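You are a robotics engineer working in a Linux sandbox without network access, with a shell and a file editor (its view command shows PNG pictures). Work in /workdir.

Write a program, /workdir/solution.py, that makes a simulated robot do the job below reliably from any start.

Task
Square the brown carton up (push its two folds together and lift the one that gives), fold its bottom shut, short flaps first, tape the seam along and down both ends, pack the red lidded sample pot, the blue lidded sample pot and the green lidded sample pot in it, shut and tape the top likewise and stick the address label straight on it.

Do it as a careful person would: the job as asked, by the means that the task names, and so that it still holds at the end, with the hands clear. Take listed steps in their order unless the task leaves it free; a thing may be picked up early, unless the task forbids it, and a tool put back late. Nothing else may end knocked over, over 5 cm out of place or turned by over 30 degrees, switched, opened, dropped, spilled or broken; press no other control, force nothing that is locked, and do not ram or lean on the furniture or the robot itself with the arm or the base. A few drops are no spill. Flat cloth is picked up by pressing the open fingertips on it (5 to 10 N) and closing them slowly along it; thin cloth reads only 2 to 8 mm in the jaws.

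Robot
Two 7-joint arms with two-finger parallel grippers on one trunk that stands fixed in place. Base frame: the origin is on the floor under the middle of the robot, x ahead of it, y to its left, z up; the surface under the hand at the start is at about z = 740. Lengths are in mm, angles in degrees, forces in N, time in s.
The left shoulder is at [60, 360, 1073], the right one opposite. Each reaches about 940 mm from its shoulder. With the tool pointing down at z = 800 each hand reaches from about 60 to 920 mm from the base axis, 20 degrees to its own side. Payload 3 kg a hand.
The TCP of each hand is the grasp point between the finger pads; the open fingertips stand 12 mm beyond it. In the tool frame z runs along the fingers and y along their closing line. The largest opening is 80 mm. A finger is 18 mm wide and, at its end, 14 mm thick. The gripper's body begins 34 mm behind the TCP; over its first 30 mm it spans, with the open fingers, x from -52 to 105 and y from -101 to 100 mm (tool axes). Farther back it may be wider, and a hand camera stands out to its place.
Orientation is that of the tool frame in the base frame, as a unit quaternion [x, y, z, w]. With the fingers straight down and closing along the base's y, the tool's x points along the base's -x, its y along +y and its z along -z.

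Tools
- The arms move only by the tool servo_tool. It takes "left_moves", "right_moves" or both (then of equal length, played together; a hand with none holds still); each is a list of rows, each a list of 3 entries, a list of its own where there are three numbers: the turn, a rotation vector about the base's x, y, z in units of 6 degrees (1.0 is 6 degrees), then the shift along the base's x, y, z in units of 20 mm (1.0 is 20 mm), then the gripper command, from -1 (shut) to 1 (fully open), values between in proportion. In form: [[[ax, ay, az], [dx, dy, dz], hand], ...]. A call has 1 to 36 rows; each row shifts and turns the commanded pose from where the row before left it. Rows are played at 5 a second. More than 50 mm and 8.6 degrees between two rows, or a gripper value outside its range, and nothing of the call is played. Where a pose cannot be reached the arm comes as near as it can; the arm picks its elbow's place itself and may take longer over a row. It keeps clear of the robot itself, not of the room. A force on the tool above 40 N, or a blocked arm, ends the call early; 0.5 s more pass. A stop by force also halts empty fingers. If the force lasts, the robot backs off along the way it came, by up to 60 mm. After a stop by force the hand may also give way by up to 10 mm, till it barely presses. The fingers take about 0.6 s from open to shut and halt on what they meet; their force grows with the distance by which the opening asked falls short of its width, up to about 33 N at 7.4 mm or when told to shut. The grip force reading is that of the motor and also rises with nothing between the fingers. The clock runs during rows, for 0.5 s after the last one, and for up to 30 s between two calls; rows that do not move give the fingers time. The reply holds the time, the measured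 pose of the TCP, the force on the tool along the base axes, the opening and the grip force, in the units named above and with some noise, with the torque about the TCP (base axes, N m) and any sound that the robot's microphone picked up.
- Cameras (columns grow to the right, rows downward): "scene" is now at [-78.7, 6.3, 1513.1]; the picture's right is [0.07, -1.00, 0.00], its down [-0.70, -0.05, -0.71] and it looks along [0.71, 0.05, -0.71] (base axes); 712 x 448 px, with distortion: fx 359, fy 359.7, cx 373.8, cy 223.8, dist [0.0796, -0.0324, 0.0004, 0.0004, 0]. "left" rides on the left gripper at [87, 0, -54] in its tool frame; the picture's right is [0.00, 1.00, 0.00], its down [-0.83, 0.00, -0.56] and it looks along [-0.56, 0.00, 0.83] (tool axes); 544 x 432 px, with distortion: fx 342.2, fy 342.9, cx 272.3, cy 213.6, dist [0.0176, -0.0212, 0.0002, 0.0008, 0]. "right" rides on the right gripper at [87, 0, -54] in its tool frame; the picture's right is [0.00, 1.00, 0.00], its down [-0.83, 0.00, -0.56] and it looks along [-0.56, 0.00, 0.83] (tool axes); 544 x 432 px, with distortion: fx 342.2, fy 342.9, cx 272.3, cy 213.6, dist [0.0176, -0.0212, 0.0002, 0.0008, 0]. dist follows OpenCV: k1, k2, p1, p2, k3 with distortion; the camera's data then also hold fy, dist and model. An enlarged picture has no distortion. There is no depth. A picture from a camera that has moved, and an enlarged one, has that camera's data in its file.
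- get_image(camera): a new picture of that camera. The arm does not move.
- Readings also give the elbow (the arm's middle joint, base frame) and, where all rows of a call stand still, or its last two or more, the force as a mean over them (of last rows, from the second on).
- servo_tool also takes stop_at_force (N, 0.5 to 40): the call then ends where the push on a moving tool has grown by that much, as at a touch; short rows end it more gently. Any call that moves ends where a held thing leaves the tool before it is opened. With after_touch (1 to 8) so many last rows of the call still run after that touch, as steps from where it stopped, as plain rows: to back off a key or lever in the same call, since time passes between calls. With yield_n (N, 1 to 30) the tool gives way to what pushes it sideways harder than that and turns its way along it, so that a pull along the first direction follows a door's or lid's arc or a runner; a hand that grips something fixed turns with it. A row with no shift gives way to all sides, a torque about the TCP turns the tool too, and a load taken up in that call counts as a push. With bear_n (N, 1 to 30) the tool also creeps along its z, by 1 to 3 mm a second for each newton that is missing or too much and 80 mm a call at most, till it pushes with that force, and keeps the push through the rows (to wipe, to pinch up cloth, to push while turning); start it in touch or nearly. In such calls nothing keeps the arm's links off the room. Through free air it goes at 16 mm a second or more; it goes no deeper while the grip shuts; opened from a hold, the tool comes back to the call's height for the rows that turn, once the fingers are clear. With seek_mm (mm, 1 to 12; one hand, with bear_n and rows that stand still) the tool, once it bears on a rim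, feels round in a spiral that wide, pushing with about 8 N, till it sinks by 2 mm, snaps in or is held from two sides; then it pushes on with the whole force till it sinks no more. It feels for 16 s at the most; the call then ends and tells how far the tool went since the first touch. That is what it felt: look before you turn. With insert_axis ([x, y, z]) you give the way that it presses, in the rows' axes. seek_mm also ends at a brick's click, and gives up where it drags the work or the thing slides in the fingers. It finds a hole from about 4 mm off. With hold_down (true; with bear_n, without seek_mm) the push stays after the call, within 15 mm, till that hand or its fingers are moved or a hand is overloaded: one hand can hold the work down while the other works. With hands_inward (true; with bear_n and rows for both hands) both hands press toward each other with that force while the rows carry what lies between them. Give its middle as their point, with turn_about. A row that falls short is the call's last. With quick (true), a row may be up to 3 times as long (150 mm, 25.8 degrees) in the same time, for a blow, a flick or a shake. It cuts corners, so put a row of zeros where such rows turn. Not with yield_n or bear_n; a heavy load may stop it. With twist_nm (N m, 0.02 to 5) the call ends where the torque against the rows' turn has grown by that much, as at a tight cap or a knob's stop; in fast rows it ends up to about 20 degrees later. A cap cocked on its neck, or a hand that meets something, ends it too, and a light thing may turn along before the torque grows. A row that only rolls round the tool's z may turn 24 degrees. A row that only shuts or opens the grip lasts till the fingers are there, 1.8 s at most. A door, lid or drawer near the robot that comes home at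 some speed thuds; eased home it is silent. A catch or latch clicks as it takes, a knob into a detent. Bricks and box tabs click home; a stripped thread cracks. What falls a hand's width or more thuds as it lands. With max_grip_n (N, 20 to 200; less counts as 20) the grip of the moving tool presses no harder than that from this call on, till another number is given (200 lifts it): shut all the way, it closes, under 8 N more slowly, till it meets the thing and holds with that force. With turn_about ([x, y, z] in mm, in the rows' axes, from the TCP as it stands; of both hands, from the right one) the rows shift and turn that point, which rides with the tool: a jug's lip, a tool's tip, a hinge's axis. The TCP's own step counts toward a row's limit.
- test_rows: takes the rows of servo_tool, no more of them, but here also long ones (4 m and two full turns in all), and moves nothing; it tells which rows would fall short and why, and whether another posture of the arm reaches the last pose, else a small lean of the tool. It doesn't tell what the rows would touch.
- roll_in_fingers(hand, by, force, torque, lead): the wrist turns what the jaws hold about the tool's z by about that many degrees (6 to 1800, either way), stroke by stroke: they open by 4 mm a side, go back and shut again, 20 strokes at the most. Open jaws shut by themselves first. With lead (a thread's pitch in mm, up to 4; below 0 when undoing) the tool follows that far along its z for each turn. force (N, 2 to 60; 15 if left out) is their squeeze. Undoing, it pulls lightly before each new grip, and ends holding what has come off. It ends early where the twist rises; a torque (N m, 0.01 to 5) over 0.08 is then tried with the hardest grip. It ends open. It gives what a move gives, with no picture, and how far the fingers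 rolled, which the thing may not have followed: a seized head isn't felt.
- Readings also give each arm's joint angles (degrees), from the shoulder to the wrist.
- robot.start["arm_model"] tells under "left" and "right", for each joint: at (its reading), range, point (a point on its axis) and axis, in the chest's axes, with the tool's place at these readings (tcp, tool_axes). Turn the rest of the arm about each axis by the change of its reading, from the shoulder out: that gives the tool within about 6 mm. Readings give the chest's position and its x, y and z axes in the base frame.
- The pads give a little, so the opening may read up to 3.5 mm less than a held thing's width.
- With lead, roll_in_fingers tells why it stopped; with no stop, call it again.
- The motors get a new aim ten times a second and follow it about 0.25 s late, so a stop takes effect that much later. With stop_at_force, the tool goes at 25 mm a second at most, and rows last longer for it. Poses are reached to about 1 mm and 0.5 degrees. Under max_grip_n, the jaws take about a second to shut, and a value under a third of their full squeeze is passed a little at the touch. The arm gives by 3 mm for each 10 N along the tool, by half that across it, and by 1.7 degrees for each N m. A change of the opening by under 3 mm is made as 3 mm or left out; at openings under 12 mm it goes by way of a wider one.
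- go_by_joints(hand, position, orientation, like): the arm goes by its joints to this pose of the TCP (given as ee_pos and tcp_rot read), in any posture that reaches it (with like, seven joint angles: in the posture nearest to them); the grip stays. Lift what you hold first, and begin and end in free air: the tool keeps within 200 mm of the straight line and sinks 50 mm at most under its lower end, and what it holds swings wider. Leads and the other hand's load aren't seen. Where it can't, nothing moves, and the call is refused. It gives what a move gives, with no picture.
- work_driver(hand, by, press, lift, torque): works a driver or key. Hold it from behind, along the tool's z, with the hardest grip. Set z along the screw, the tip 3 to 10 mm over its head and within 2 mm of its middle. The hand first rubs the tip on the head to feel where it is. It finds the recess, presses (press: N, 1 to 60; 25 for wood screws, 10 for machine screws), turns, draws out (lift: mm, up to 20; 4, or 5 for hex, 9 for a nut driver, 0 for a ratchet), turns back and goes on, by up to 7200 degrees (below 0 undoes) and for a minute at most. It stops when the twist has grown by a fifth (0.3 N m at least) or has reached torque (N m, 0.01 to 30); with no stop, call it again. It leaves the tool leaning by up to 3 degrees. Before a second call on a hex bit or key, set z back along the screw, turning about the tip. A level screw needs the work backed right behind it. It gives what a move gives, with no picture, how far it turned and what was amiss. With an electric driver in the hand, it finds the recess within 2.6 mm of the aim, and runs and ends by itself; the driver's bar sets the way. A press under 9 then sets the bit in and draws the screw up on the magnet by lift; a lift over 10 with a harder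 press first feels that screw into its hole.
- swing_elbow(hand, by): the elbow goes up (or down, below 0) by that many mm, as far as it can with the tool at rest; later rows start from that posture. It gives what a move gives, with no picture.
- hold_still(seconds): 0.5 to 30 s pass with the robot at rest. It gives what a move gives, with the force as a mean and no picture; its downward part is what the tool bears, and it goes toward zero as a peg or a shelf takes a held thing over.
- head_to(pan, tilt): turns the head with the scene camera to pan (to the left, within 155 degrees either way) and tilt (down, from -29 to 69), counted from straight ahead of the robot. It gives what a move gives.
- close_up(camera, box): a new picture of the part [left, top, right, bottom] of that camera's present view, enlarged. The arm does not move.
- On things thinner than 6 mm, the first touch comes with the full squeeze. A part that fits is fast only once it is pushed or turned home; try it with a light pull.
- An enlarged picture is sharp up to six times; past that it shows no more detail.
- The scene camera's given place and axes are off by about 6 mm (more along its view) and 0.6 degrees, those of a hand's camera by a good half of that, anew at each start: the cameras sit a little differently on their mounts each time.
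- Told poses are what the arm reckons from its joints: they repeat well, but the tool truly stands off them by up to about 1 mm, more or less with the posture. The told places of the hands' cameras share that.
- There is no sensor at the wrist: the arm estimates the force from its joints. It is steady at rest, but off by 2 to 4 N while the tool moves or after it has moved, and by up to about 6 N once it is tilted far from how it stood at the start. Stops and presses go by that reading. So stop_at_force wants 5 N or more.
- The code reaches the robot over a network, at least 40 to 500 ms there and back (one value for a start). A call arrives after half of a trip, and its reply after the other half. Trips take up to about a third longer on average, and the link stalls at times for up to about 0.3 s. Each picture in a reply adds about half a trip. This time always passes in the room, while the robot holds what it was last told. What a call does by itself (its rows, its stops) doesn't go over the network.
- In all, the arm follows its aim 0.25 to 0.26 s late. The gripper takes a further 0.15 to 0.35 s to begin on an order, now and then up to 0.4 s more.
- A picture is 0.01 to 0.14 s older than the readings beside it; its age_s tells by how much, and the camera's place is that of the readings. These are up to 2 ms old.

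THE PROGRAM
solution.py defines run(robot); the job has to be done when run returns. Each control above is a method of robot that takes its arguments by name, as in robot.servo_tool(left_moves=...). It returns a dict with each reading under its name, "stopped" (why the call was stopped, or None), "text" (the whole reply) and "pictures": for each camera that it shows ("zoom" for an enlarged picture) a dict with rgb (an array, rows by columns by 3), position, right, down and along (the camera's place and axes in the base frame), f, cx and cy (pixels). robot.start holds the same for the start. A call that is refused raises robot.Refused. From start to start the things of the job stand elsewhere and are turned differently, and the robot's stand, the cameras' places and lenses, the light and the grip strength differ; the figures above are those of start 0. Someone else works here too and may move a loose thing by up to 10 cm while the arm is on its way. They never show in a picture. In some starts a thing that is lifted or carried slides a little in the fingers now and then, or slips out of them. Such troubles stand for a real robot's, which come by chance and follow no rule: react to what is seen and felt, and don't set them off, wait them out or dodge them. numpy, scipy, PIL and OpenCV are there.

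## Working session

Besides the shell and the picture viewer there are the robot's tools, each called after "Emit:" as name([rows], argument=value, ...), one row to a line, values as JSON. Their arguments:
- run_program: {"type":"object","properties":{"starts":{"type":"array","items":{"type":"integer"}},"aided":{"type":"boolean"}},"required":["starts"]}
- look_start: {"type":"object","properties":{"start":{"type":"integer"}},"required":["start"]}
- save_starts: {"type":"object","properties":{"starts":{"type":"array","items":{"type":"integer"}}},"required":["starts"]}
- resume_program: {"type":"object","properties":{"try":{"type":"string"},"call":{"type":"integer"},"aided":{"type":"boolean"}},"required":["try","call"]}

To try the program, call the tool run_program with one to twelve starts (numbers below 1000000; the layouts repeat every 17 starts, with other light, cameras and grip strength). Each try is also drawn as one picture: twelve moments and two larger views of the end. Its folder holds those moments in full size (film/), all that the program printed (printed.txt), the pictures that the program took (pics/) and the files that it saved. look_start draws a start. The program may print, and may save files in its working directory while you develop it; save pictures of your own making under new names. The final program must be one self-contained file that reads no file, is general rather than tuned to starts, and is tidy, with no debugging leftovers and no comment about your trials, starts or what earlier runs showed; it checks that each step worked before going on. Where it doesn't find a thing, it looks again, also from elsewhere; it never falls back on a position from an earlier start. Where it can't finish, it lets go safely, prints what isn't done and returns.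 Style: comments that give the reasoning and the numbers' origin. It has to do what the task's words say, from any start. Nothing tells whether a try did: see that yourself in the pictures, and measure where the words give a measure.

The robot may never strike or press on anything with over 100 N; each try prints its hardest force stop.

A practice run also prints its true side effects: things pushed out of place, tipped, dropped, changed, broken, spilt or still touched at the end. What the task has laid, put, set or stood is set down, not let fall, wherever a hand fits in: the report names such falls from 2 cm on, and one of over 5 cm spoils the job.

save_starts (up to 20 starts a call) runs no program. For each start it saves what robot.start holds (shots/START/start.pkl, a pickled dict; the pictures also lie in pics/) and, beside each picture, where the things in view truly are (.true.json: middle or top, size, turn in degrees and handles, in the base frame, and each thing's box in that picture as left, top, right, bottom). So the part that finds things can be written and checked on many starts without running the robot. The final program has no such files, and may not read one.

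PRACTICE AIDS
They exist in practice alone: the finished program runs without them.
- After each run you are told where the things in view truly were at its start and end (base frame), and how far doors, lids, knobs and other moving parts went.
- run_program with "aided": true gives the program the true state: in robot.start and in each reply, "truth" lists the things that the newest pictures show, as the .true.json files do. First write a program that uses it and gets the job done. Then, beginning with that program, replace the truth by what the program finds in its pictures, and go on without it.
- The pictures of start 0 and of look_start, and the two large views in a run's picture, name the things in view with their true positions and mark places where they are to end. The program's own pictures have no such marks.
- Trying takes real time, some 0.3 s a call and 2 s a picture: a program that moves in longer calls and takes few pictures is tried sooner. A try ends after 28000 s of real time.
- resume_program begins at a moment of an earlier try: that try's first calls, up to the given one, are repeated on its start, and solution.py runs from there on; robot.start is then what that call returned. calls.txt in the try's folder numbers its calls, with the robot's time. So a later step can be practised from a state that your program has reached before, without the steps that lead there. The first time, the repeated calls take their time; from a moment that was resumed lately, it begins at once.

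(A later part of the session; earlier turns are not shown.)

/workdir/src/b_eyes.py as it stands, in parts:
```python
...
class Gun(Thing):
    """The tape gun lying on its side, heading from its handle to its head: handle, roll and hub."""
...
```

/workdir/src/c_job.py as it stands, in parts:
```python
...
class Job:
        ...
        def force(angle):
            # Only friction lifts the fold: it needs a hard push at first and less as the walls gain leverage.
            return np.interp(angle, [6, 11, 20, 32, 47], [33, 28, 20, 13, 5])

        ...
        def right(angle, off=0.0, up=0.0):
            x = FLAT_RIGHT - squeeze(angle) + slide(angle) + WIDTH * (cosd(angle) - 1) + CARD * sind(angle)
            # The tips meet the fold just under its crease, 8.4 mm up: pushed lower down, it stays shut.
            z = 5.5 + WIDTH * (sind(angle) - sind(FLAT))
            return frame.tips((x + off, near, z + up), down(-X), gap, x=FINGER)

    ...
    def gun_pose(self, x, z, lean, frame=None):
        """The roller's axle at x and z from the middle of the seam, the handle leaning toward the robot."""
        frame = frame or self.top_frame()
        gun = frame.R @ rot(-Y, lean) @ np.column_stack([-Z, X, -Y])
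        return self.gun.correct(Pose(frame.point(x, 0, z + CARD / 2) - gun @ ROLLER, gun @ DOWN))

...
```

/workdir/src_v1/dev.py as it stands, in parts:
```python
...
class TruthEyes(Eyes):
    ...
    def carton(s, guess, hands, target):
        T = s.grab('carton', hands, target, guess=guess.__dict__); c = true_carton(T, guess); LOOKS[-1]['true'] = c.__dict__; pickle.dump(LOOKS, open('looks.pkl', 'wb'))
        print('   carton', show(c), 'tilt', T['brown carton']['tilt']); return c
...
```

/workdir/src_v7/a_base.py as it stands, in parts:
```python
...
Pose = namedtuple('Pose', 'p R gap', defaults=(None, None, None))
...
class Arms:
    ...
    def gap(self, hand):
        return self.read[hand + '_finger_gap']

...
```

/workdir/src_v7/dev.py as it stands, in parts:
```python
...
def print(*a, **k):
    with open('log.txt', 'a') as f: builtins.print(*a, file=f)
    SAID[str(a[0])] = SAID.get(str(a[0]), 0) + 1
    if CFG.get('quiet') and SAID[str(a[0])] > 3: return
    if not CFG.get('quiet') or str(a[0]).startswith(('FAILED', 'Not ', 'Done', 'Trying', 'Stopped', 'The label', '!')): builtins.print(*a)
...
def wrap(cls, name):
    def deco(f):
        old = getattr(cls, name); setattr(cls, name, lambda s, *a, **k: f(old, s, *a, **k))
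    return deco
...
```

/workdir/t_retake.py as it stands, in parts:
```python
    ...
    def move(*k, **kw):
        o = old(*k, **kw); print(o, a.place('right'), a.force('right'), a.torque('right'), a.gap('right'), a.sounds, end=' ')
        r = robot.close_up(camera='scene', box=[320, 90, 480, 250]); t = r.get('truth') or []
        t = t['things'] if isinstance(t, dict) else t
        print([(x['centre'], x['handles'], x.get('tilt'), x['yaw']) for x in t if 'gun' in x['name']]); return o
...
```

```bash
cd /workdir && cp exp.py exp_topple.py && cat > exp.py <<'E'
# Lets the gun slide down in the fingers once, on its way down behind the carton, to practise the recovery.
DONE = [0]
@wrap(Job, 'lower_gun')
def _(old, s, z):
    a = s.arms
    if s.carton.rests_on == 'bottom' and not DONE[0]:
        DONE[0] = 1; move = a.move
        def once(right, **k):
            del a.move
            at = [-8, -16, -24, -30][int(abs(s.board.x * 1000)) % 4]
            a.move(right=[right[0], s.gun_pose(126, at, -5)], step=20, turn=4)
            a.move(right=Pose(gap=Gun.width + 3)); a.move(right=Pose(gap=0))
            o = a.move(right=right[1], **k); print('! emulated at', at, o, a.force('right'), a.gap('right')); return o
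        a.move = once
        return old(s, z)
    o = old(s, z); print('! lowered', a.force('right')); return o
@wrap(Job, 'retake_gun')
def _(old, s):
    o = old(s); print('! retaken', s.gun.x, s.gun.y, s.gun.yaw); return o
E
./mk quiet exp=1 && sed -n '/def attempt/,/^def run/p' src/c_job.py; sed -n '/^def run/,$p' src/c_job.py
```

```text
    def attempt(self, step, tries=3):
        for left in reversed(range(tries)):
            try:
                return step()
            except (Failed, self.arms.robot.Refused) as trouble:
                self.let_go()
                require(left, trouble)
                print(f'Trying again: {trouble}.')
                if self.station:
                    self.look(self.expected, flaps=FLAPS * 2)       # twice, as each flap hides parts of the others

    def let_go(self):
        """Puts down what is carried and takes both hands clear. A stop on the way does not hinder the rest."""
        release, self.release = self.release, None
        for action in filter(None, (release, self.park)):
            for _ in range(2):
                with suppress(Failed, self.arms.robot.Refused):
                    action()
                    break

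    # ---- getting about and looking

    def park(self, *hands):
        """Takes hands up and out to their own sides, and only there turns them back."""
        arms, hands = self.arms, hands or tuple(SIDE)
        paths = {}
        for hand in hands:
            p = arms.aim[hand].p
            up = vec(min(p[0], 720), p[1] + 30 * SIDE[hand], max(p[2], 1050))
            out = vec(PARK[hand].p[0], (up[1] + PARK[hand].p[1]) / 2, max(up[2], 1080))
            paths[hand] = [Pose(up), Pose(out), PARK[hand]]
        try:
            arms.move(**paths)
        except OutOfReach:      # the hands are up by now, but a wrist has wound itself up
            for hand in hands:
                arms.go_by_joints(hand, PARK[hand], AT_REST)
        for hand in hands:
            arms.unwind(hand, 30)

    def look(self, expected, hands=tuple(SIDE), flaps=()):
        """Finds the carton, either as expected or still as it was, and the named flaps at any angle."""
        eyes, target, views = self.eyes, expected.middle(), []
        self.expected = expected
        for heading, tilt in ((55, 40), (105, 38), (75, 50)):
            self.arms.move(**{hand: view_pose(target, -heading * SIDE[hand], tilt, 410) for hand in hands})
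            views += eyes.take(hands, None if views else target)
            if len(views) < 3:      # one hand has to look from two sides to tell a shift from a shear
                continue
            guesses = [expected, self.carton]
            if expected.rests_on == 'side':     # the folds may have sprung back to any angle
                guesses += [replace(expected, shear=shear) for shear in (8.0, 16.0, 25.0, 45.0, 57.0, 70.0)]
            carton = eyes.find(guesses, views) or eyes.find(guesses, views, 144, 48)
            if carton:
                for name in reversed(flaps) if carton.rests_on in CREASE_Z else ():     # the long ones hide the short
                    carton = replace(carton, **{name: flap_angle(carton, name, views)})
                (self.carton,), _ = eyes.refine([carton], views, learn=len(hands) == 2)
                for hand in hands if len(hands) == 2 else ():
                    self.arms.unwind(hand, 40)
                return self.carton
        raise Failed('the carton is not to be seen')

    def others(self, thing):
        return [solid for other in (self.carton, *self.loose.values()) if other.name != thing.name
                for solid in other.solids()]

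    def seek(self, thing, hand):
        """Finds a thing that is not where it was: it may have been moved by 100 mm, or have dropped."""
        eyes, target, others, fallen = self.eyes, thing.frame(BOARD_TOP + 30).origin, self.others(thing), None
        if isinstance(thing, Pot):
            thing, *fallen = (replace(thing, tilt=tilt) for tilt in (UPRIGHT, ON_SIDE, ON_LID))
        self.park(hand)
        for heading, tilt, reach, turn in ((0, 15, 168, 48), (60, 25, 168, 48), (-40, 25, 168, 48), (0, 25, 288, 180)):
            self.arms.move(**{hand: view_pose(target, -heading * SIDE[hand], tilt, 400)})
            views = eyes.take([hand], target, reach + 132)
            seen = eyes.find([thing], views, reach, turn, others)
            if not seen and fallen:
                seen = eyes.find(fallen, views, reach, 180, others)
            if seen:
                foot = BOARD_TOP if self.board.bears(seen) else TABLE
                return seen if isinstance(seen, Feeder) else replace(seen, foot=foot)
        raise Failed(f'the {thing.name} is not to be seen')

    def approach(self, hand, thing, poses, posture=None):
        """Takes the hand along poses(thing) and looks from each, since someone may move the thing while
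        the arm is on its way. It is measured from all but the last, which is too near to show it whole.
        If a posture is given, the arm takes it up in the free air over the last pose."""
        false_alarm = False
        for _ in range(4):
            *far, _ = poses(thing)
            for stage in range(len(far)):
                self.arms.move(**{hand: poses(thing)[stage]})
                seen = self.eyes.find([thing], self.eyes.take([hand]), fixed=self.others(thing))
                if not seen:
                    break
                thing = seen
            else:
                last = poses(thing)[-1]
                if posture:
                    self.arms.go_by_joints(hand, shifted(last, 140 * Z), posture)
                self.arms.move(**{hand: last}, step=25)
                if false_alarm or self.eyes.still_there(thing, self.eyes.take([hand]), self.others(thing)):
                    return thing
            thing = self.seek(thing, hand)
            false_alarm = seen and seen.apart(thing) < UNMOVED      # the last view was too poor to go by
        raise Failed(f'the {thing.name} does not stay in its place')

    def pick(self, name, grip_of, heights):
        """Lifts the gun or a pot through those heights with the right hand, again if it slips out. Returns
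        the thing as it was taken, and keeps in mind where it lay at first, since it belongs there."""
        arms = self.arms
        for _ in range(4):
            thing = self.loose[name] = self.approach(
                'right', self.loose[name], lambda thing: [shifted(grip_of(thing), up * Z) for up in (130, 38)])
            grip, home = grip_of(thing), self.homes.setdefault(name, thing)
            stopped = (arms.move(right=grip, step=5, stop_at_force=15, may_stop=True)
                       or arms.move(right=Pose(gap=0), may_stop=True))
            if not stopped and abs(arms.gap('right') - thing.width) < 3:
                arms.move(right=[Pose(grip.p + up * Z) for up in heights], step=20, may_stop=True)
                if abs(arms.gap('right') - thing.width) < 3:
                    self.loose[name] = home
                    return thing
            print(f'Trying again: the {name} is not in the hand.')
            arms.move(right=Pose(gap=grip.gap))
            arms.move(right=Pose(grip.p + heights[-1] * Z))
        raise Failed(f'the {name} cannot be picked up')

    def put_back(self, name, grip, lift):
        """Sets what the right hand carries down where it was taken, by touch."""
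        arms, held = self.arms, grip._replace(gap=None)
        self.release = None
        if arms.gap('right') > 10:      # else it has slipped out on the way
            arms.move(right=[shifted(held, lift * Z), shifted(held, 30 * Z)])
            arms.move(right=shifted(held, -5 * Z), step=4, stop_at_force=6, may_stop=True)
            arms.move(right=Pose(gap=grip.gap))
            self.homes.pop(name, None)
            arms.move(right=shifted(grip, 150 * Z), step=20)

    def top_frame(self):
        """Level with the upper long creases, x ahead and y to the left along the carton's sides."""
        carton = self.carton
        return Frame((carton.x, carton.y, CREASE_Z[carton.rests_on]), nearest(carton.yaw, 0, 90))

    def survey(self):
        """Finds everything on the table. Fitting the large things to views from many sides also tells how
        the cameras sit on their mounts, which the small things and all later looks depend on."""
        arms, eyes = self.arms, self.eyes
        table, reach = vec(700, 0, TABLE + 20), (204, 564)

        def everywhere(guess, views):
            seen = eyes.find([guess], views, reach, 54)
            require(seen, f'the {guess.name} is not to be seen')
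            return seen

        arms.call('head_to', pan=0, tilt=45)
        self.park()
        if self.carton:     # a second try: from elsewhere
            arms.move(**{hand: view_pose(table + side * 280 * Y, -30 * side, 25, 420) for hand, side in SIDE.items()})
        self.carton = Carton(*table[:2], -90, 'side', FLAT)
        overview = eyes.take(SIDE, table, 480)
        guesses = self.carton, Board(*table[:2]), Feeder(*table[:2])
        large = [search(guess, overview, reach, 54)[0] for guess in guesses]
        large, _ = eyes.refine(large, overview, blurs=(8, 8, 6, 6, 4, 4, 3, 3))
        middle, (*views, scene) = large[0].middle(), overview
        middle[:2] = np.clip(middle[:2], (550, -150), (780, 200))
        for heading, tilt, distance, aside in ((0, 27, 330, 150), (50, 40, 420, 0), (95, 35, 380, 0)):
            arms.move(**{hand: view_pose(middle + side * aside * Y, -heading * side, tilt, distance)
                         for hand, side in SIDE.items()})
            views += eyes.take(SIDE)
        # The hands' cameras are nearer and sit truer, so they place the things before the scene camera joins in.
        # Till the mounts are known the views disagree, so each thing starts from the one that shows it best.
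        large = [max((search(thing, [view], 48, 6) for view in views), key=lambda found: found[1])[0]
                 for thing in large]
        blurs = (8, 6, 5, 4, 3, 3, 2, 2, 1.5, 1.5, 1, 1, 1)
        large, shares = eyes.refine(large, views, blurs=blurs)
        for thing, share in zip(large, shares):
            require(share > 0.25, f'the {thing.name} is not to be seen')
        eyes.align(large, scene)
        views += [scene] + eyes.take((), middle)
        (self.carton, self.board, self.feeder), _ = eyes.refine(large, views, blurs=blurs, learn=True)
        for guess in (Gun(*table[:2]), *(Pot(*table[:2], colour=colour) for colour in POT_SLOTS)):
            self.loose[guess.name] = everywhere(guess, overview)
        # The station leaves the open flaps room beside the board. If that puts it far to the left, the
        # carton is turned toward the right shoulder, so that the gun still reaches its far end.
        y = self.board_edge() + 190
        self.station = Thing(STATION_X, y, -np.clip((y + 30) / 10, 0, 12))
        self.expected = self.carton

    def board_edge(self):
        """The y of the board's left edge, beside the place of work."""
        board = self.board
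        return board.y + 115 / cosd(board.yaw) + (SQUARING_X - board.x) * np.tan(np.radians(board.yaw))

    # ---- squaring

    def square(self):
        if self.carton.shear < 25:
            self.slide_flat()
            self.push_folds()
            require(self.carton.shear > 25, 'the carton stayed flat')
        if self.carton.shear < 70:
            self.overfold()
            require(self.carton.shear > 70, 'the carton sprang back')

    def slide_flat(self):
        """Drags the flat carton straight, with just a finger's room between its right fold and the board."""
        arms, start = self.arms, self.carton
        goal = replace(start, x=SQUARING_X, y=self.board_edge() + 29 + FLAT_RIGHT, yaw=-90.0, shear=FLAT)

        def press(side, part, height):
            # The two layers are 7 and 8 mm thick under the hands, so a height of 4 presses with about 8 N.
            x, y, yaw = (getattr(start, name) * (1 - part) + getattr(goal, name) * part for name in ('x', 'y', 'yaw'))
            along = -60 if side > 0 else 200
            return Frame((x, y, TABLE), yaw).tips((along, 0, height + (side < 0)), down(side * X), 0)

        def bear_down():
            arms.both(press, [(0, 200), (0, 25)])
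            arms.both(press, [(0, 4)], step=5)

        bear_down()
        if not self.eyes.still_there(start, self.eyes.take(SIDE, start.middle())):
            # The hands hide most of its edges, so only a clear look settles it.
            arms.both(press, [(0, 40), (0, 250)])
            require(self.look(start).apart(start) < UNMOVED, 'the carton was moved')
            bear_down()
        arms.both(press, [(1, 4)], step=8, turn=2)
        arms.both(press, [(1, 40), (1, 250)])
        require(self.look(goal).apart(goal) < 15, 'the carton did not slide to its place')

    def push_folds(self):
        """Pushes the two folds together and lifts the right one, which gives, along its arc. The left fold
        lies on the table; it follows to the right, which keeps the rising wall's hands off the feeder."""
        arms, frame = self.arms, self.carton.frame()
        near, gap, first, top = -28, 16, max(self.carton.shear, FLAT), 84

        def slide(angle):
            return np.interp(angle, [max(first, 20), 55, top], [0, 36, 50])

        def force(angle):
            # Only friction lifts the fold: it needs a hard push at first and less as the walls gain leverage.
            return np.interp(angle, [6, 11, 20, 32, 47], [33, 28, 20, 13, 5])

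        def squeeze(angle):
            return force(angle) / 2.4 + slack       # the arms give by about 2.4 N a millimetre

        def left(angle, off=0.0, up=0.0):
            lean = np.interp(angle, [45, top], [0, 28])
            # The fingertips stay 3 mm clear of the table as they slide: in touch with it they can jam.
            rise = 2 * FINGER * sind(lean)
            x = FLAT_LEFT + squeeze(angle) + slide(angle) - CARD * sind(angle) + rise / np.tan(np.radians(angle))
            z = np.interp(angle, [11, 25], [2, 3]) + rise
            return frame.tips((x - off, near, z + up), rot(Y, -lean) @ down(-X), gap, x=-FINGER)

        def right(angle, off=0.0, up=0.0):
            x = FLAT_RIGHT - squeeze(angle) + slide(angle) + WIDTH * (cosd(angle) - 1) + CARD * sind(angle)
            # The tips meet the fold just under its crease, 8.4 mm up: pushed lower down, it stays shut.
            z = 5.5 + WIDTH * (sind(angle) - sind(FLAT))
            return frame.tips((x + off, near, z + up), down(-X), gap, x=FINGER)

        def push():
            return (arms.force('right') - arms.force('left')) @ frame.R[:, 0] / 2

        def sweep(angles, loose=False):
            ways = [(a, (squeeze(a) + 3) * loose) for a in angles]
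            arms.move(left=[left(*way) for way in ways], right=[right(*way) for way in ways])

        slack = -force(first) / 2.4 - 6
        arms.move(left=[left(first, 0, 250), left(first, 0, 20)], right=[right(first, 0, 250), right(first, 0, 20)])
        arms.move(left=left(first), right=right(first), step=5)
        self.release = lambda: sweep(steps(arms.reached('right', right, first, top), first, 3), loose=True)
        free, slack = push(), -3.0
        for _ in range(3):
            arms.move(left=left(first), right=right(first), step=3)
< truncated lines 273-658 >
... def return_gun(self):
        arms, high = self.arms, self.gun_pose(0, 70, 0).p[2]
        x, y, z = arms.aim['right'].p
        arms.move(right=[Pose(vec(x, y, max(z, high))), Pose(vec(min(x, 620), self.carton.y - 200, high))])
        self.put_back('tape gun', self.gun.correct(self.gun.grip), 250)

    def tidy_gun(self):
        """Brings the gun to its place if it has slipped out on the way back there."""
        if 'tape gun' in self.homes:
            self.put_back('tape gun', self.pick_gun(), 170)
            self.park()
            require('tape gun' not in self.homes, 'the tape gun has slipped out again')

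    def lower_gun(self, z):
        """Lowers the roller 10 mm behind the far wall. Nothing is in its way there unless the gun slides down
        in the fingers. Then the table catches it, if the carton is not raised on its flaps."""
        arms, path = self.arms, [self.gun_pose(126, 30, -5), self.gun_pose(126, z, -5)]
        # The force reading may be off by 6 N: three times that is a sure touch.
        if arms.move(right=path, step=20, turn=4, may_stop=True) or arms.force('right')[2] > 18:
            if arms.gap('right') > 10 and self.carton.rests_on == 'bottom':
                self.retake_gun()
            raise Failed('the tape gun does not hang free behind the carton')

    def retake_gun(self):
        """The gun stands on the table, held by the end of its handle, which is no grip to carry it by. The
        fingers loosen by 2 mm a side, which keeps it upright, and slide down to 3 mm over their old place."""
        arms = self.arms
        self.gun = replace(self.gun, x=0, y=0, yaw=0)
        standing = self.gun_pose(126, TABLE + 14 - self.top_frame().origin[2], -5)
        arms.move(right=Pose(gap=Gun.width + 4))
        arms.move(right=standing, step=5, stop_at_force=12, may_stop=True)
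        arms.move(right=Pose(gap=0))
        arms.move(right=self.gun_pose(126, 70, -5), step=20)
        self.inspect_gun()

    def lay_strip(self, halfway):
        """Rolls one strip up the far wall, along the seam and down the near wall, and pulls it off there.
        Returns whether it was heard to run off the roll (a rip every 30 mm) all the way and to part only then.

        The roller touches a wall with its axle at x = 116 and the top at z = 12.5; the tape takes from about
        5 N on. It ends about 8 mm short of the walls' middle, to keep off the tails of the other seam."""
        arms, tail = self.arms, -42

        def roll(*points, step=5):
            arms.sounds.clear()
            arms.move(right=[self.gun_pose(*point) for point in points], step=step, turn=4)
            return set(arms.sounds)

        self.lower_gun(tail)
        free_force, free_torque = arms.force('right')[2], arms.torque('right')[1]
        # A push across the gun pries weak jaws open before the tape takes. It still grows as they are pried
        # further, so it deepens till the tape is heard. That needs a moment at rest, and the roller sinks by
        # a fifth of the way that the gun gives.
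        x, far = 108, set()
        for z, deeper in ((tail, 24), (tail + 14, 12), (tail + 28, 6)):
            for x in range(x, x - deeper - 1, -6):
                if roll(*[(x, z + (112 - x) / 5, -5)] * 3):
                    break
            far.update(arms.sounds)
            require(far, 'the tape does not take on the far wall')
        # The jaws cannot force the roller over an edge, so it goes round through the air and draws the tape
        # after it. Held back at the far edge it would twist the wrist by -0.8 N m, against +0.4 on the top.
        top = roll((125, -10, -5), (124, 10, -15), (113, 19, -15), (101, 19, -15), (99, 8, -15), (87, 8, -15))
        require(arms.torque('right')[1] > free_torque - 0.2, 'the tape gun is caught at the far edge')
        # The push on the top, meant to be 9 N, tells better than a picture how far the gun juts from the hand.
        missing = 9 - (arms.force('right')[2] - free_force)
        self.gun = replace(self.gun, x=self.gun.x + np.clip(missing / STIFFNESS, -4, 4))
        top |= roll((87, 8, -15), (30, 8, -10))
        halfway()
        top |= roll((-50, 8, 0), (-90, 8, 0), (-100, 9, 0))
        # On the near wall the gun lies level and pushes lengthwise: a push across it would add to the
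        # leverage of its own weight and pry weak jaws open.
        top |= roll((-112, 13, 0), *np.linspace((-122, 6, 20), (-124, -10, 86), 12), step=10)
        for x in (-110, -107, -104):
            near = roll((-122, -10, 86), (x, -10, 86), (x, tail, 86))
            if near:
                break
        roll((-130, tail, 60), (-140, -26, 40), (-150, -10, 20), (-140, 50, 0), (-110, 70, 0), step=10)
        return far == top == near == {'rip'}

    # ---- pots

    def pack(self):
        """A pot that slips out over the carton lands in it, so a second try begins with a look inside."""
        inside = self.pots_inside() if 'red pot' in self.homes else set()
        self.park()
        for colour in POT_SLOTS:
            if f'{colour} pot' in self.loose and colour not in inside:
                self.pack_pot(colour)
            self.loose.pop(f'{colour} pot', None)
        self.park('right')
        require(self.pots_inside() == set(POT_SLOTS), 'a pot is not in the carton')

    def pots_inside(self):
        """The colours of the lids in the carton. One counts from 150 square mm on, which is half of what the
        rim of a pot shows that has fallen on its head."""
        carton, spacing = self.look(self.carton), 3
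        level = carton.frame(CARTON_FLOOR + POT_HEIGHT / 2)
        grid = product(*(steps(-size / 2, size / 2, spacing) for size in (LENGTH, WIDTH)))
        points = np.array([level.point(x, y, 0) for x, y in grid])
        return {colour for view in self.eyes.take(SIDE, carton.middle()) for colour in POT_SLOTS
                if view.in_hue(points[view.shows(points, carton.solids())], colour) * spacing ** 2 > 150}

    def pot_grip(self, pot):
        """A pot that stands is taken by its top, with the hand turned as little as lets the open fingers down
        beside it without touching other things. One that lies is taken by its lid, the camera on that side."""
        if pot.tilt == ON_SIDE:
            turn = nearest(pot.yaw - 180, 0, 360)
            if not -165 < turn < 110:       # past the wrist's range
                turn = nearest(turn, 0, 180)
            return Pose(pot.solids()[0].centre + 5 * Z, rot(Z, turn) @ DOWN, 64)
        at = pot.frame(pot.foot + POT_GRIP).origin
        R = leaning(1, POT_SLOTS[pot.colour][-1] if pot.tilt == UPRIGHT else 0, -Y)
        tips = np.array(list(product((-13, 0, 13), (-47, -30, 30, 47), [TIP])))
        turns = sorted(range(-75, 76, 15), key=abs)
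        others = self.others(pot)
        blocked = [hidden(at + tips @ (rot(Z, turn) @ R).T, at + 9999 * Z, others).sum() for turn in turns]
        return Pose(at, rot(Z, turns[np.argmin(blocked)]) @ R, 58)

    def take_pot(self, name):
        """Lifts a pot upright. One that has fallen over is set on its foot first."""
        for _ in range(5):
            self.arms.move(right=Pose(vec(*self.pot_grip(self.loose[name]).p[:2], CARRY_Z + 20), down(-Y)))
            pot = self.pick(name, self.pot_grip, [CARRY_Z - BOARD_TOP - POT_GRIP])
            if pot.tilt == UPRIGHT:
                return
            self.right_pot(pot)
        raise Failed(f'the {name} cannot be set on its foot')

    def right_pot(self, pot):
        """Tips a fallen pot by 65 degrees, the most that keeps the gripper off the board, and lets it settle:
        from its lid onto its side, or from there onto its foot. If its lid points away from the camera it is
        only laid down the other way round. At the board's near left corner, the wrist clears the gun.
        The heights are those of the TCP when the pot's lowest rim just reaches the board."""
        (x, y, _), heading = self.board.frame().point(-130, 65, 0), 70
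        if pot.tilt == ON_LID or self.pot_grip(pot).R[:, 0] @ pot.frame().R[:, 0] > 0:
            lean, height, tilt, yaw = 65, 43, ON_SIDE if pot.tilt == ON_LID else UPRIGHT, heading
        else:
            lean, height, tilt, yaw = 0, 30, ON_SIDE, heading + 180
        pose = Pose(vec(x, y, BOARD_TOP + height), rot(Z, heading) @ rot(Y, -lean) @ down(X), 64)
        self.loose[pot.name] = Pot(x, y, yaw, pot.colour, tilt=tilt)
        self.put_back(pot.name, pose, 190)

    def pack_pot(self, colour):
        """Takes a pot by its lid with leaning fingers and lowers it in tilted, till its foot is 7 mm over the
        floor: the gripper is too wide to go deeper into the carton."""
        arms, name, drop = self.arms, f'{colour} pot', 7
        x, y, heading, tilt, lean = POT_SLOTS[colour]
        R = leaning(1, lean, -Y)

        def back_on_board():
            arms.move(right=Pose(vec(*arms.aim['right'].p[:2], CARRY_Z)))
            self.put_back(name, self.pot_grip(self.loose[name]), 190)

        self.take_pot(name)
        self.release = back_on_board
        if not self.eyes.still_there(self.carton, self.eyes.take((), self.carton.middle())):
            self.look(self.carton, ['left'])        # the gripper brushes the carton if a pot stands close to it
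            self.park('left')
        frame, tilted = self.top_frame(), rot(Z, heading) @ rot(Y, tilt)
        foot = vec(x, y, drop + POT_RADIUS * abs(sind(tilt)))
        foot += rot(Z, heading) @ X * np.sign(tilt) * POT_RADIUS * (1 - cosd(tilt))
        at = frame.point(*(foot + tilted @ Z * POT_GRIP)) + (CARTON_FLOOR - frame.origin[2]) * Z
        arms.move(right=[Pose(vec(*at[:2], CARRY_Z), frame.R @ rot(Z, heading) @ R), Pose(R=frame.R @ tilted @ R)])
        arms.move(right=Pose(at + 25 * Z), step=20)
        arms.move(right=Pose(at), step=5)
        self.release = None
        arms.move(right=Pose(gap=60))
        arms.move(right=Pose(vec(*at[:2], CARRY_Z + 10)), step=20)

    # ---- label

    def dab(self, x, y, z):
        """The right hand's shut fingertips over the top, leaning away from the left hand."""
        return self.top_frame().tips((x, y, z + CARD / 2), rot(Z, 40) @ leaning(-1, 30, -Y), 0, x=FINGER)

    def lay_label(self):
        """Pinches the label's free end, peels it up and lays it along the top, far end first. The right
        hand pins that end down, so that the label stays behind when the left one lets go."""
        arms, top = self.arms, self.top_frame()

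        def pinch(frame, x, y, z, gap, dip=42):
            """Places the tip of the lower finger, which takes 14 mm of the 30 that jut out of the feeder.
            With less dip, the wrist cannot bend up far enough."""
            return frame.tips((x - LABEL_LENGTH / 2 + 14, y, z), rot(Y, dip - 90) @ down(Y), gap, y=-gap / 2)

        def poses(feeder):
            frame = feeder.frame(FEEDER_TOP)
            return [view_pose(frame.origin, feeder.yaw, 12, 300), view_pose(frame.origin, feeder.yaw, 12, 190),
                    pinch(frame, -60, 0, 6, 50)]

        def lay(x, z, gap=0):
            return held.correct(pinch(top, x, LABEL_ASIDE, z, gap, 45))

        def back_on_feeder():
            arms.nudge('left', 100 * Z)
            arms.move(left=[pinch(feeder, 10, 0, 170, 0), pinch(feeder, 0, 0, 20, 0)], step=20)
            arms.move(left=[pinch(feeder, 0, 0, 10, 30)] * 3 + [pinch(feeder, -60, 0, 20, 30)], step=10)

        self.park()
        self.feeder = self.approach('left', self.feeder, poses, ELBOW_OUT)
        feeder = self.feeder.frame(FEEDER_TOP)
        arms.move(left=[pinch(feeder, -30, 0, -15, 34), pinch(feeder, -3, 0, -15, 34)], step=10)
        # The lower finger rises almost straight up as the jaws shut; on its own slant it would shove the feeder.
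        arms.move(left=[pinch(feeder, 4 - 7 * part, 0, 11 - 26 * part, 34 * part) for part in steps(1, 0, 0.125)[1:]])
        arms.move(left=Pose(gap=0))
        self.release = back_on_feeder
        arms.move(left=pinch(feeder, 6, 0, 35, 0), step=5)
        arms.move(left=pinch(feeder, 10, 0, 170, 0), step=15)
        # In the fingers it points along them and droops by about 7 degrees.
        held = Held(0, 0, 0, self.feeder.label(), pinch(feeder, 0, 0, 0, 0, -7))
        arms.go_by_joints('left', lay(8, 150), ELBOW_OUT)
        for heading, tilt in ((150, 35), (120, 45)):
            arms.move(left=lay(8, 120), right=view_pose(top.point(-10, LABEL_ASIDE, 80), heading, tilt, 260), step=25)
            views = self.eyes.take(['right'])
            seen = self.eyes.in_hand(replace(held, hand=arms.aim['left']), views, range(-12, 13, 6), (-6, 0, 6))
            if seen:
                break
        require(seen, 'the label is not in the hand')
        held = seen
        arms.move(left=lay(8, 70), right=self.dab(80, -110, 120), step=15)
        self.release = None
        arms.move(left=[lay(8, 36), lay(4, 25), lay(1, 19)], step=5)
        arms.move(right=self.dab(38, 12, 25), step=25)
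        arms.move(right=self.dab(38, 12, -4), step=5)       # about 9 N
        arms.move(left=[lay(-3, 16, 10)] * 3 + [lay(-19, 18, 10), lay(-33, 26, 10)], step=4)
        arms.move(left=lay(-60, 90, 10), step=20)

    def press_label(self):
        """Dabs the label down from end to end, since wiping would drag the carton, and measures how it lies."""
        arms = self.arms
        self.park('left')
        arms.move(right=self.dab(38, 12, 12), step=8)
        arms.move(right=[self.dab(x, LABEL_ASIDE, z) for x in (38, 12, -12, -38) for z in (12, -4, -4, -4, 12)], step=6)
        arms.move(right=self.dab(0, -60, 100))
        carton = self.look(self.carton)
        guess = Label(carton.x, carton.y, carton.yaw, CREASE_Z['bottom'] + CARD / 2)
        label = self.eyes.find([guess], self.eyes.take(SIDE), 60, 30)
        require(label, 'the label is not on the carton')
        print(f'The label lies {abs(label.yaw - carton.yaw):.0f} degrees off the line of the carton.')

    def push_back(self):
        """The carton's near end juts over the table's edge; two fingers on its top slide it back."""
        arms, top, by = self.arms, self.top_frame(), FINAL_X - self.carton.x

        def pose(x, z):
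            return shifted(top.tips((0, 0, z + CARD / 2), DOWN, 80), x * X)

        self.park('left')
        arms.move(right=[pose(0, 100), pose(0, 15)])
        arms.move(right=[pose(0, -5), pose(by, -5), pose(by, 15)], step=6)       # about 7 N
        self.park()
        require(self.look(replace(self.carton, x=FINAL_X)).x > FINAL_X - 20, 'the carton did not slide')
        self.park()


def run(robot):
def run(robot):
    job = Job(robot)
    plan = job.plan()
    for index, (_, step) in enumerate(plan):
        try:
            job.attempt(step)
        except (Failed, robot.Refused) as trouble:
            print(f'Stopped, as {trouble}. Not done: {"; ".join(name for name, _ in plan[index:])}.')
            return
    print('Done.')
```

Emit:
run_program(starts=[138,129,131,126], aided=true)

```text
start 138: the program ran to its end; ended at 1028 s after 442 calls; force stops 1, the hardest at 52 N; side effects: none; picture: runs/156_start138/film.png
truly, at the start (base frame, mm): brown carton middle [674.0, 77.0, 742.0], turned -83.0 degrees; red lidded sample pot middle [582.0, -216.0, 770.0], turned -93.0 degrees; brown carton inside top [624.0, 71.0, 813.0], turned -83.0 degrees; blue lidded sample pot middle [662.0, -220.0, 770.0], turned -93.0 degrees; green lidded sample pot middle [741.0, -224.0, 770.0], turned -93.0 degrees; address label middle [712.0, 337.0, 823.0], turned -101.0 degrees; brown carton right bottom flap middle [607.0, -102.0, 744.0], turned to -0.0 degrees (shut 90.0, open 0.0); brown carton back bottom flap middle [600.0, -73.0, 751.0], turned to 0.0 degrees (shut 90.0, open 0.0); red tape gun middle [694.0, -347.0, 777.0], turned -3.0 degrees; sample board middle [703.0, -308.0, 744.0], turned -93.0 degrees; brown carton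 back wall middle [690.0, -62.0, 751.0], turned to 178.0 degrees (shut 90.0, open 0.0); brown carton back top flap middle [781.0, -51.0, 751.0], turned to 0.0 degrees (shut 90.0, open 0.0); brown carton left bottom flap middle [583.0, 97.0, 748.0], turned to 0.0 degrees (shut 90.0, open 0.0); brown carton front bottom flap middle [583.0, 66.0, 742.0], turned to 0.0 degrees (shut 90.0, open 0.0); label feeder middle [745.0, 331.0, 785.0], turned -101.0 degrees; brown carton left wall middle [670.0, 107.0, 748.0], turned to 2.0 degrees (shut 90.0, open 0.0)
truly, at the end (base frame, mm): brown carton middle [655.0, -61.0, 797.0], turned 174.0 degrees; address label middle [660.0, 40.0, 855.0], turned -96.0 degrees; red tape gun middle [694.0, -345.0, 777.0], turned -4.0 degrees; label feeder middle [744.0, 332.0, 785.0], turned -101.0 degrees; sample board middle [702.0, -308.0, 744.0], turned -93.0 degrees; label board middle [728.0, 335.0, 744.0], turned -101.0 degrees; brown carton front top flap middle [659.0, -25.0, 853.0], turned to 90.2 degrees (shut 90.0, open 0.0); brown carton back top flap middle [659.0, 47.0, 853.0], turned to 90.3 degrees (shut 90.0, open 0.0); brown carton right top flap middle [593.0, 19.0, 849.0], turned to 89.9 degrees (shut 90.0, open 0.0); brown carton back wall middle [663.0, 83.0, 797.0], turned to 92.8 degrees (shut 90.0, open 0.0); brown carton left top flap middle [725.0, 3.0, 849.0], turned to 89.9 degrees (shut 90.0, open 0.0)
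truly, parts that move: brown carton right bottom flap turns from 90 (shut) to 0 (open) degrees: -0 at the start, -0 to 172 on the way, 89.7 at the end; brown carton back bottom flap turns from 90 (shut) to 0 (open) degrees: 0 at the start, 0 to 90.4 on the way, 90 at the end; brown carton back wall turns from 90 (shut) to 0 (open) degrees: 178 at the start, 45 to 178 on the way, 92.8 at the end; brown carton back top flap turns from 90 (shut) to 0 (open) degrees: 0 at the start, -123.3 to 90.4 on the way, 90.3 at the end; brown carton left bottom flap turns from 90 (shut) to 0 (open) degrees: 0 at the start, 0 to 172 on the way, 89.7 at the end; brown carton front bottom flap turns from 90 (shut) to 0 (open) degrees: 0 at the start, 0 to 90.4 on the way, 90 at the end; brown carton left wall turns from 90 (shut) to 0 (open) degrees: 2 at the start, 2 to 135 on the way, 87.2 at the end; brown carton right wall turns from 90 (shut) to 0 (open) degrees: 2 at the start, 2 to 135 on the way, 87.2 at the end
! lowered [ 1.5 -0.9 -7.7]
! STOP 313 ('once', 13) stopped in row 2 (right hand): the force on the tool passed its limit  [541.3, 13.6, 870.6] [-1.6, 0.3, 7.1] [0.13, 0.13, 0.04] [1.1, 25.8, 33.2, 125.4, -85.2, 24.8, 100.2] [259.0, 311.0, 1328.1] [788.3, -3.3, 1031.7] [1.5, -2.1, -3.4] [0.34, 0.16, -0.15] [-3.2, 51.4, 26.5, 74.6, 83.3, 63.1, 59.9] [354.9, -340.1, 1212.1]
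! emulated at -8 True [ 1.5 -2.1 -3.4] 21.9
!   slid gun aside [-50.4  -0.   -1.3] y -0 21.9 FL [-1.5  0.3  7.4] [606.0, -63.0, 797.0]
! retaken -48.17103434726896 1.519773391044775 -0.35828961653070873
Trying again: the tape gun does not hang free behind the carton.
!   slid gun lifted [-0.6 -0.5  5.2] y 0 21.9 FL [-1.1 -2.  22.3] [605.0, -62.0, 797.0]
!   roller moved 17.6
! lowered [ 2.5 -0.6 -6. ]
The label lies 0 degrees off the line of the carton.
Done.

start 129: the program ran to its end; ended at 1121 s after 450 calls; force stops 0; side effects: none; picture: runs/156_start129/film.png
truly, at the start (base frame, mm): brown carton middle [675.0, 57.0, 742.0], turned -92.0 degrees; red lidded sample pot middle [587.0, -212.0, 770.0], turned -92.0 degrees; brown carton inside top [626.0, 59.0, 813.0], turned -92.0 degrees; blue lidded sample pot middle [667.0, -215.0, 770.0], turned -92.0 degrees; green lidded sample pot middle [746.0, -218.0, 770.0], turned -92.0 degrees; address label middle [757.0, 294.0, 823.0], turned -97.0 degrees; label feeder middle [790.0, 290.0, 785.0], turned -97.0 degrees; brown carton left bottom flap middle [589.0, 90.0, 748.0], turned to 0.0 degrees (shut 90.0, open 0.0); label board middle [774.0, 292.0, 744.0], turned -97.0 degrees; brown carton left wall middle [676.0, 87.0, 748.0], turned to 2.0 degrees (shut 90.0, open 0.0); brown carton front bottom flap middle [584.0, 60.0, 742.0], turned to 0.0 degrees (shut 90.0, open 0.0); brown carton right bottom flap middle [583.0, -110.0, 744.0], turned to -0.0 degrees (shut 90.0, open 0.0); brown carton left top flap middle [764.0, 85.0, 748.0], turned to 0.0 degrees (shut 90.0, open 0.0); brown carton back bottom flap middle [580.0, -80.0, 751.0], turned to 0.0 degrees (shut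 90.0, open 0.0); red tape gun middle [700.0, -341.0, 777.0], turned -2.0 degrees; sample board middle [708.0, -302.0, 744.0], turned -92.0 degrees
truly, at the end (base frame, mm): brown carton middle [648.0, -54.0, 797.0], turned 171.0 degrees; address label middle [658.0, 48.0, 855.0], turned -99.0 degrees; red tape gun middle [712.0, -338.0, 777.0], turned -3.0 degrees; sample board middle [706.0, -303.0, 744.0], turned -93.0 degrees; label feeder middle [790.0, 290.0, 785.0], turned -97.0 degrees; brown carton front top flap middle [654.0, -18.0, 853.0], turned to 90.2 degrees (shut 90.0, open 0.0); label board middle [774.0, 292.0, 744.0], turned -97.0 degrees; brown carton back top flap middle [658.0, 54.0, 853.0], turned to 90.2 degrees (shut 90.0, open 0.0); brown carton back wall middle [663.0, 89.0, 797.0], turned to 92.8 degrees (shut 90.0, open 0.0); brown carton right top flap middle [591.0, 29.0, 849.0], turned to 89.9 degrees (shut 90.0, open 0.0); brown carton left top flap middle [721.0, 6.0, 849.0], turned to 89.9 degrees (shut 90.0, open 0.0); brown carton right wall middle [555.0, 33.0, 797.0], turned to 87.2 degrees (shut 90.0, open 0.0)
truly, parts that move: brown carton left bottom flap turns from 90 (shut) to 0 (open) degrees: 0 at the start, 0 to 172 on the way, 89.7 at the end; brown carton left wall turns from 90 (shut) to 0 (open) degrees: 2 at the start, 2 to 135 on the way, 87.2 at the end; brown carton front bottom flap turns from 90 (shut) to 0 (open) degrees: 0 at the start, 0 to 90.4 on the way, 90 at the end; brown carton right bottom flap turns from 90 (shut) to 0 (open) degrees: -0 at the start, -0 to 172 on the way, 89.7 at the end; brown carton left top flap turns from 90 (shut) to 0 (open) degrees: 0 at the start, -109.6 to 137.8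 on the way, 89.9 at the end; brown carton back bottom flap turns from 90 (shut) to 0 (open) degrees: 0 at the start, 0 to 90.4 on the way, 90 at the end; brown carton right wall turns from 90 (shut) to 0 (open) degrees: 2 at the start, 2 to 135 on the way, 87.2 at the end; brown carton back wall turns from 90 (shut) to 0 (open) degrees: 178 at the start, 45 to 178 on the way, 92.8 at the end
! lowered [-1.5 -2.5 -0.8]
! STOP 205 ('pick', 1012) stopped in row 10 (right hand): the held thing left the tool; the comm [559.9, 379.8, 1079.9] [-0.1, 1.2, 0.1] [0.01, -0.07, 0.01] [1.4, -8.5, -3.5, 127.0, -0.6, 61.3, -1.7] [95.0, 364.0, 1398.0] [585.5, -211.7, 978.9] [-1.7, -0.8, -0.9] [-0.06, -0.15, 0.03] [26.5, 10.0, -5.6, 119.5, -20.6, 59.8, -57.1] [184.9, -307.1, 1370.0]
!   heard 205 ('pick', 1012)  thud
Trying again: the red pot is not in the hand.
! emulated at -24 False [ 6.2 -5.3 33.2] 22.2
!   slid gun aside [-62.7  -0.8  -0.4] y -0 21.8 FL [-3.9  0.5 16.8] [600.0, -59.0, 797.0]
! retaken -63.67068705961168 0.7839110762808373 -0.45671884161300746
Trying again: the tape gun does not hang free behind the carton.
!  look attempt bottom [605. 14. -6.6 92.6 90. 90. 90. 40.3] err [ 0. 0.4 0. -0. 1.6 1.6 50. -0.5] <<< q 0.44
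! lowered [ 0.  -3.7 -0.8]
The label lies 0 degrees off the line of the carton.
Done.

start 131: the program ran to its end; ended at 1158 s after 439 calls; force stops 0; side effects: none; picture: runs/156_start131/film.png
truly, at the start (base frame, mm): brown carton middle [693.0, 78.0, 742.0], turned -85.0 degrees; red lidded sample pot middle [580.0, -227.0, 770.0], turned -88.0 degrees; brown carton inside top [643.0, 73.0, 813.0], turned -85.0 degrees; blue lidded sample pot middle [660.0, -224.0, 770.0], turned -88.0 degrees; green lidded sample pot middle [739.0, -222.0, 770.0], turned -88.0 degrees; address label middle [728.0, 318.0, 823.0], turned -111.0 degrees; label feeder middle [758.0, 306.0, 785.0], turned -111.0 degrees; brown carton left bottom flap middle [603.0, 100.0, 748.0], turned to 0.0 degrees (shut 90.0, open 0.0); label board middle [743.0, 312.0, 744.0], turned -111.0 degrees; brown carton left wall middle [690.0, 108.0, 748.0], turned to 2.0 degrees (shut 90.0, open 0.0); brown carton front bottom flap middle [602.0, 70.0, 742.0], turned to 0.0 degrees (shut 90.0, open 0.0); brown carton left top flap middle [777.0, 115.0, 748.0], turned to 0.0 degrees (shut 90.0, open 0.0); brown carton back bottom flap middle [614.0, -70.0, 751.0], turned to 0.0 degrees (shut 90.0, open 0.0); brown carton front top flap middle [784.0, 86.0, 742.0], turned to 0.0 degrees (shut 90.0, open 0.0); brown carton back wall middle [705.0, -62.0, 751.0], turned to 178.0 degrees (shut 90.0, open 0.0); red tape gun middle [701.0, -348.0, 777.0], turned 2.0 degrees
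truly, at the end (base frame, mm): brown carton middle [656.0, -76.0, 797.0], turned 176.0 degrees; address label middle [659.0, 27.0, 855.0], turned -94.0 degrees; red tape gun middle [695.0, -351.0, 777.0], turned 1.0 degrees; label feeder middle [760.0, 305.0, 785.0], turned -111.0 degrees; sample board middle [708.0, -308.0, 744.0], turned -88.0 degrees; brown carton front top flap middle [658.0, -41.0, 853.0], turned to 90.2 degrees (shut 90.0, open 0.0); label board middle [745.0, 311.0, 744.0], turned -111.0 degrees; brown carton right top flap middle [592.0, 2.0, 849.0], turned to 89.9 degrees (shut 90.0, open 0.0); brown carton back top flap middle [657.0, 32.0, 853.0], turned to 90.2 degrees (shut 90.0, open 0.0); brown carton left top flap middle [724.0, -11.0, 849.0], turned to 89.9 degrees (shut 90.0, open 0.0); brown carton back wall middle [660.0, 67.0, 797.0], turned to 92.7 degrees (shut 90.0, open 0.0); brown carton right wall middle [556.0, 3.0, 797.0], turned to 87.3 degrees (shut 90.0, open 0.0)
truly, parts that move: brown carton left bottom flap turns from 90 (shut) to 0 (open) degrees: 0 at the start, 0 to 172 on the way, 89.7 at the end; brown carton left wall turns from 90 (shut) to 0 (open) degrees: 2 at the start, 2 to 135 on the way, 87.3 at the end; brown carton front bottom flap turns from 90 (shut) to 0 (open) degrees: 0 at the start, 0 to 90.4 on the way, 90 at the end; brown carton left top flap turns from 90 (shut) to 0 (open) degrees: 0 at the start, -108.7 to 137.7 on the way, 89.9 at the end; brown carton back bottom flap turns from 90 (shut) to 0 (open) degrees: 0 at the start, 0 to 90.4 on the way, 90 at the end; brown carton front top flap turns from 90 (shut) to 0 (open) degrees: 0 at the start, -124.4 to 90.3 on the way, 90.2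 at the end; brown carton back wall turns from 90 (shut) to 0 (open) degrees: 178 at the start, 45 to 178 on the way, 92.7 at the end; brown carton right bottom flap turns from 90 (shut) to 0 (open) degrees: -0 at the start, -0 to 172 on the way, 89.7 at the end
! lowered [-1.3 -1.4 -3.8]
! emulated at -30 False [ 0.4 -1.2 22.6] 21.9
!   slid gun aside [-6.2 -9.2 -0.7] y 1 21.9 FL [-2.8  1.6 17.1] [606.0, -79.0, 797.0]
!   roller moved 7.9
! retaken -5.720766264405058 -7.495654101595691 -0.12541522954215556
Trying again: the tape gun does not hang free behind the carton.
! lowered [-1.4 -0.8 -2.1]
The label lies 0 degrees off the line of the carton.
Done.

start 126: the program ran to its end; ended at 1227 s after 449 calls; force stops 0; side effects: none; picture: runs/156_start126/film.png
truly, at the start (base frame, mm): brown carton middle [726.0, 122.0, 742.0], turned -110.0 degrees; red lidded sample pot middle [592.0, -167.0, 770.0], turned -96.0 degrees; brown carton inside top [680.0, 138.0, 813.0], turned -110.0 degrees; blue lidded sample pot middle [672.0, -175.0, 770.0], turned -96.0 degrees; green lidded sample pot middle [751.0, -182.0, 770.0], turned -96.0 degrees; address label middle [698.0, 365.0, 823.0], turned -72.0 degrees; brown carton left bottom flap middle [654.0, 180.0, 748.0], turned to 0.0 degrees (shut 90.0, open 0.0); brown carton front bottom flap middle [640.0, 152.0, 742.0], turned to 0.0 degrees (shut 90.0, open 0.0); brown carton back bottom flap middle [593.0, 21.0, 751.0], turned to 0.0 degrees (shut 90.0, open 0.0); label feeder middle [729.0, 375.0, 785.0], turned -72.0 degrees; brown carton right bottom flap middle [587.0, -9.0, 744.0], turned to -0.0 degrees (shut 90.0, open 0.0); label board middle [714.0, 370.0, 744.0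], turned -72.0 degrees; brown carton left wall middle [736.0, 150.0, 748.0], turned to 2.0 degrees (shut 90.0, open 0.0); red tape gun middle [698.0, -302.0, 777.0], turned -5.0 degrees; brown carton right wall middle [669.0, -39.0, 744.0], turned to 2.0 degrees (shut 90.0, open 0.0); sample board middle [708.0, -263.0, 744.0], turned -96.0 degrees
truly, at the end (base frame, mm): brown carton middle [649.0, -11.0, 797.0], turned 169.0 degrees; address label middle [662.0, 90.0, 855.0], turned -101.0 degrees; label feeder middle [729.0, 375.0, 785.0], turned -72.0 degrees; red tape gun middle [696.0, -299.0, 777.0], turned -6.0 degrees; label board middle [714.0, 370.0, 744.0], turned -72.0 degrees; sample board middle [708.0, -264.0, 744.0], turned -96.0 degrees; brown carton back top flap middle [663.0, 96.0, 853.0], turned to 90.2 degrees (shut 90.0, open 0.0); brown carton right top flap middle [595.0, 74.0, 849.0], turned to 89.9 degrees (shut 90.0, open 0.0); brown carton back wall middle [670.0, 131.0, 797.0], turned to 92.7 degrees (shut 90.0, open 0.0); brown carton right wall middle [560.0, 79.0, 797.0], turned to 87.3 degrees (shut 90.0, open 0.0); brown carton front top flap middle [656.0, 24.0, 853.0], turned to 90.2 degrees (shut 90.0, open 0.0); brown carton left top flap middle [724.0, 46.0, 849.0], turned to 89.9 degrees (shut 90.0, open 0.0)
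truly, parts that move: brown carton left bottom flap turns from 90 (shut) to 0 (open) degrees: 0 at the start, 0 to 172 on the way, 89.7 at the end; brown carton front bottom flap turns from 90 (shut) to 0 (open) degrees: 0 at the start, -0.1 to 90.4 on the way, 90 at the end; brown carton back bottom flap turns from 90 (shut) to 0 (open) degrees: 0 at the start, 0 to 90.4 on the way, 90 at the end; brown carton right bottom flap turns from 90 (shut) to 0 (open) degrees: -0 at the start, -0 to 172 on the way, 89.7 at the end; brown carton left wall turns from 90 (shut) to 0 (open) degrees: 2 at the start, 2 to 135 on the way, 87.3 at the end; brown carton right wall turns from 90 (shut) to 0 (open) degrees: 2 at the start, 2 to 135 on the way, 87.3 at the end; brown carton back wall turns from 90 (shut) to 0 (open) degrees: 178 at the start, 45 to 178 on the way, 92.7 at the end; brown carton right top flap turns from 90 (shut) to 0 (open) degrees: -0 at the start, -108.4 to 137.4 on the way, 89.9 at the end
! lowered [-0.3  0.7 -2.5]
!   slid pot held [-2.4  0.3 23.5] 21 46.9
! gone tape gun [ 605.1 -312.8 -4.1] err [ 3.1 -3.8 1.9] q 0.25 d 1.7
! emulated at -16 False [ 7.2  1.8 32.1] 21.8
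!   slid gun aside [-7.7  1.4 -1. ] y 0 21.8 FL [-1.5  0.4 22. ] [594.0, -13.0, 797.0]
! retaken -7.294771412504002 4.154140287104035 -0.8348658319015806
Trying again: the tape gun does not hang free behind the carton.
! lowered [ 1.   2.3 -2.5]
The label lies 0 degrees off the line of the carton.
Done.
```

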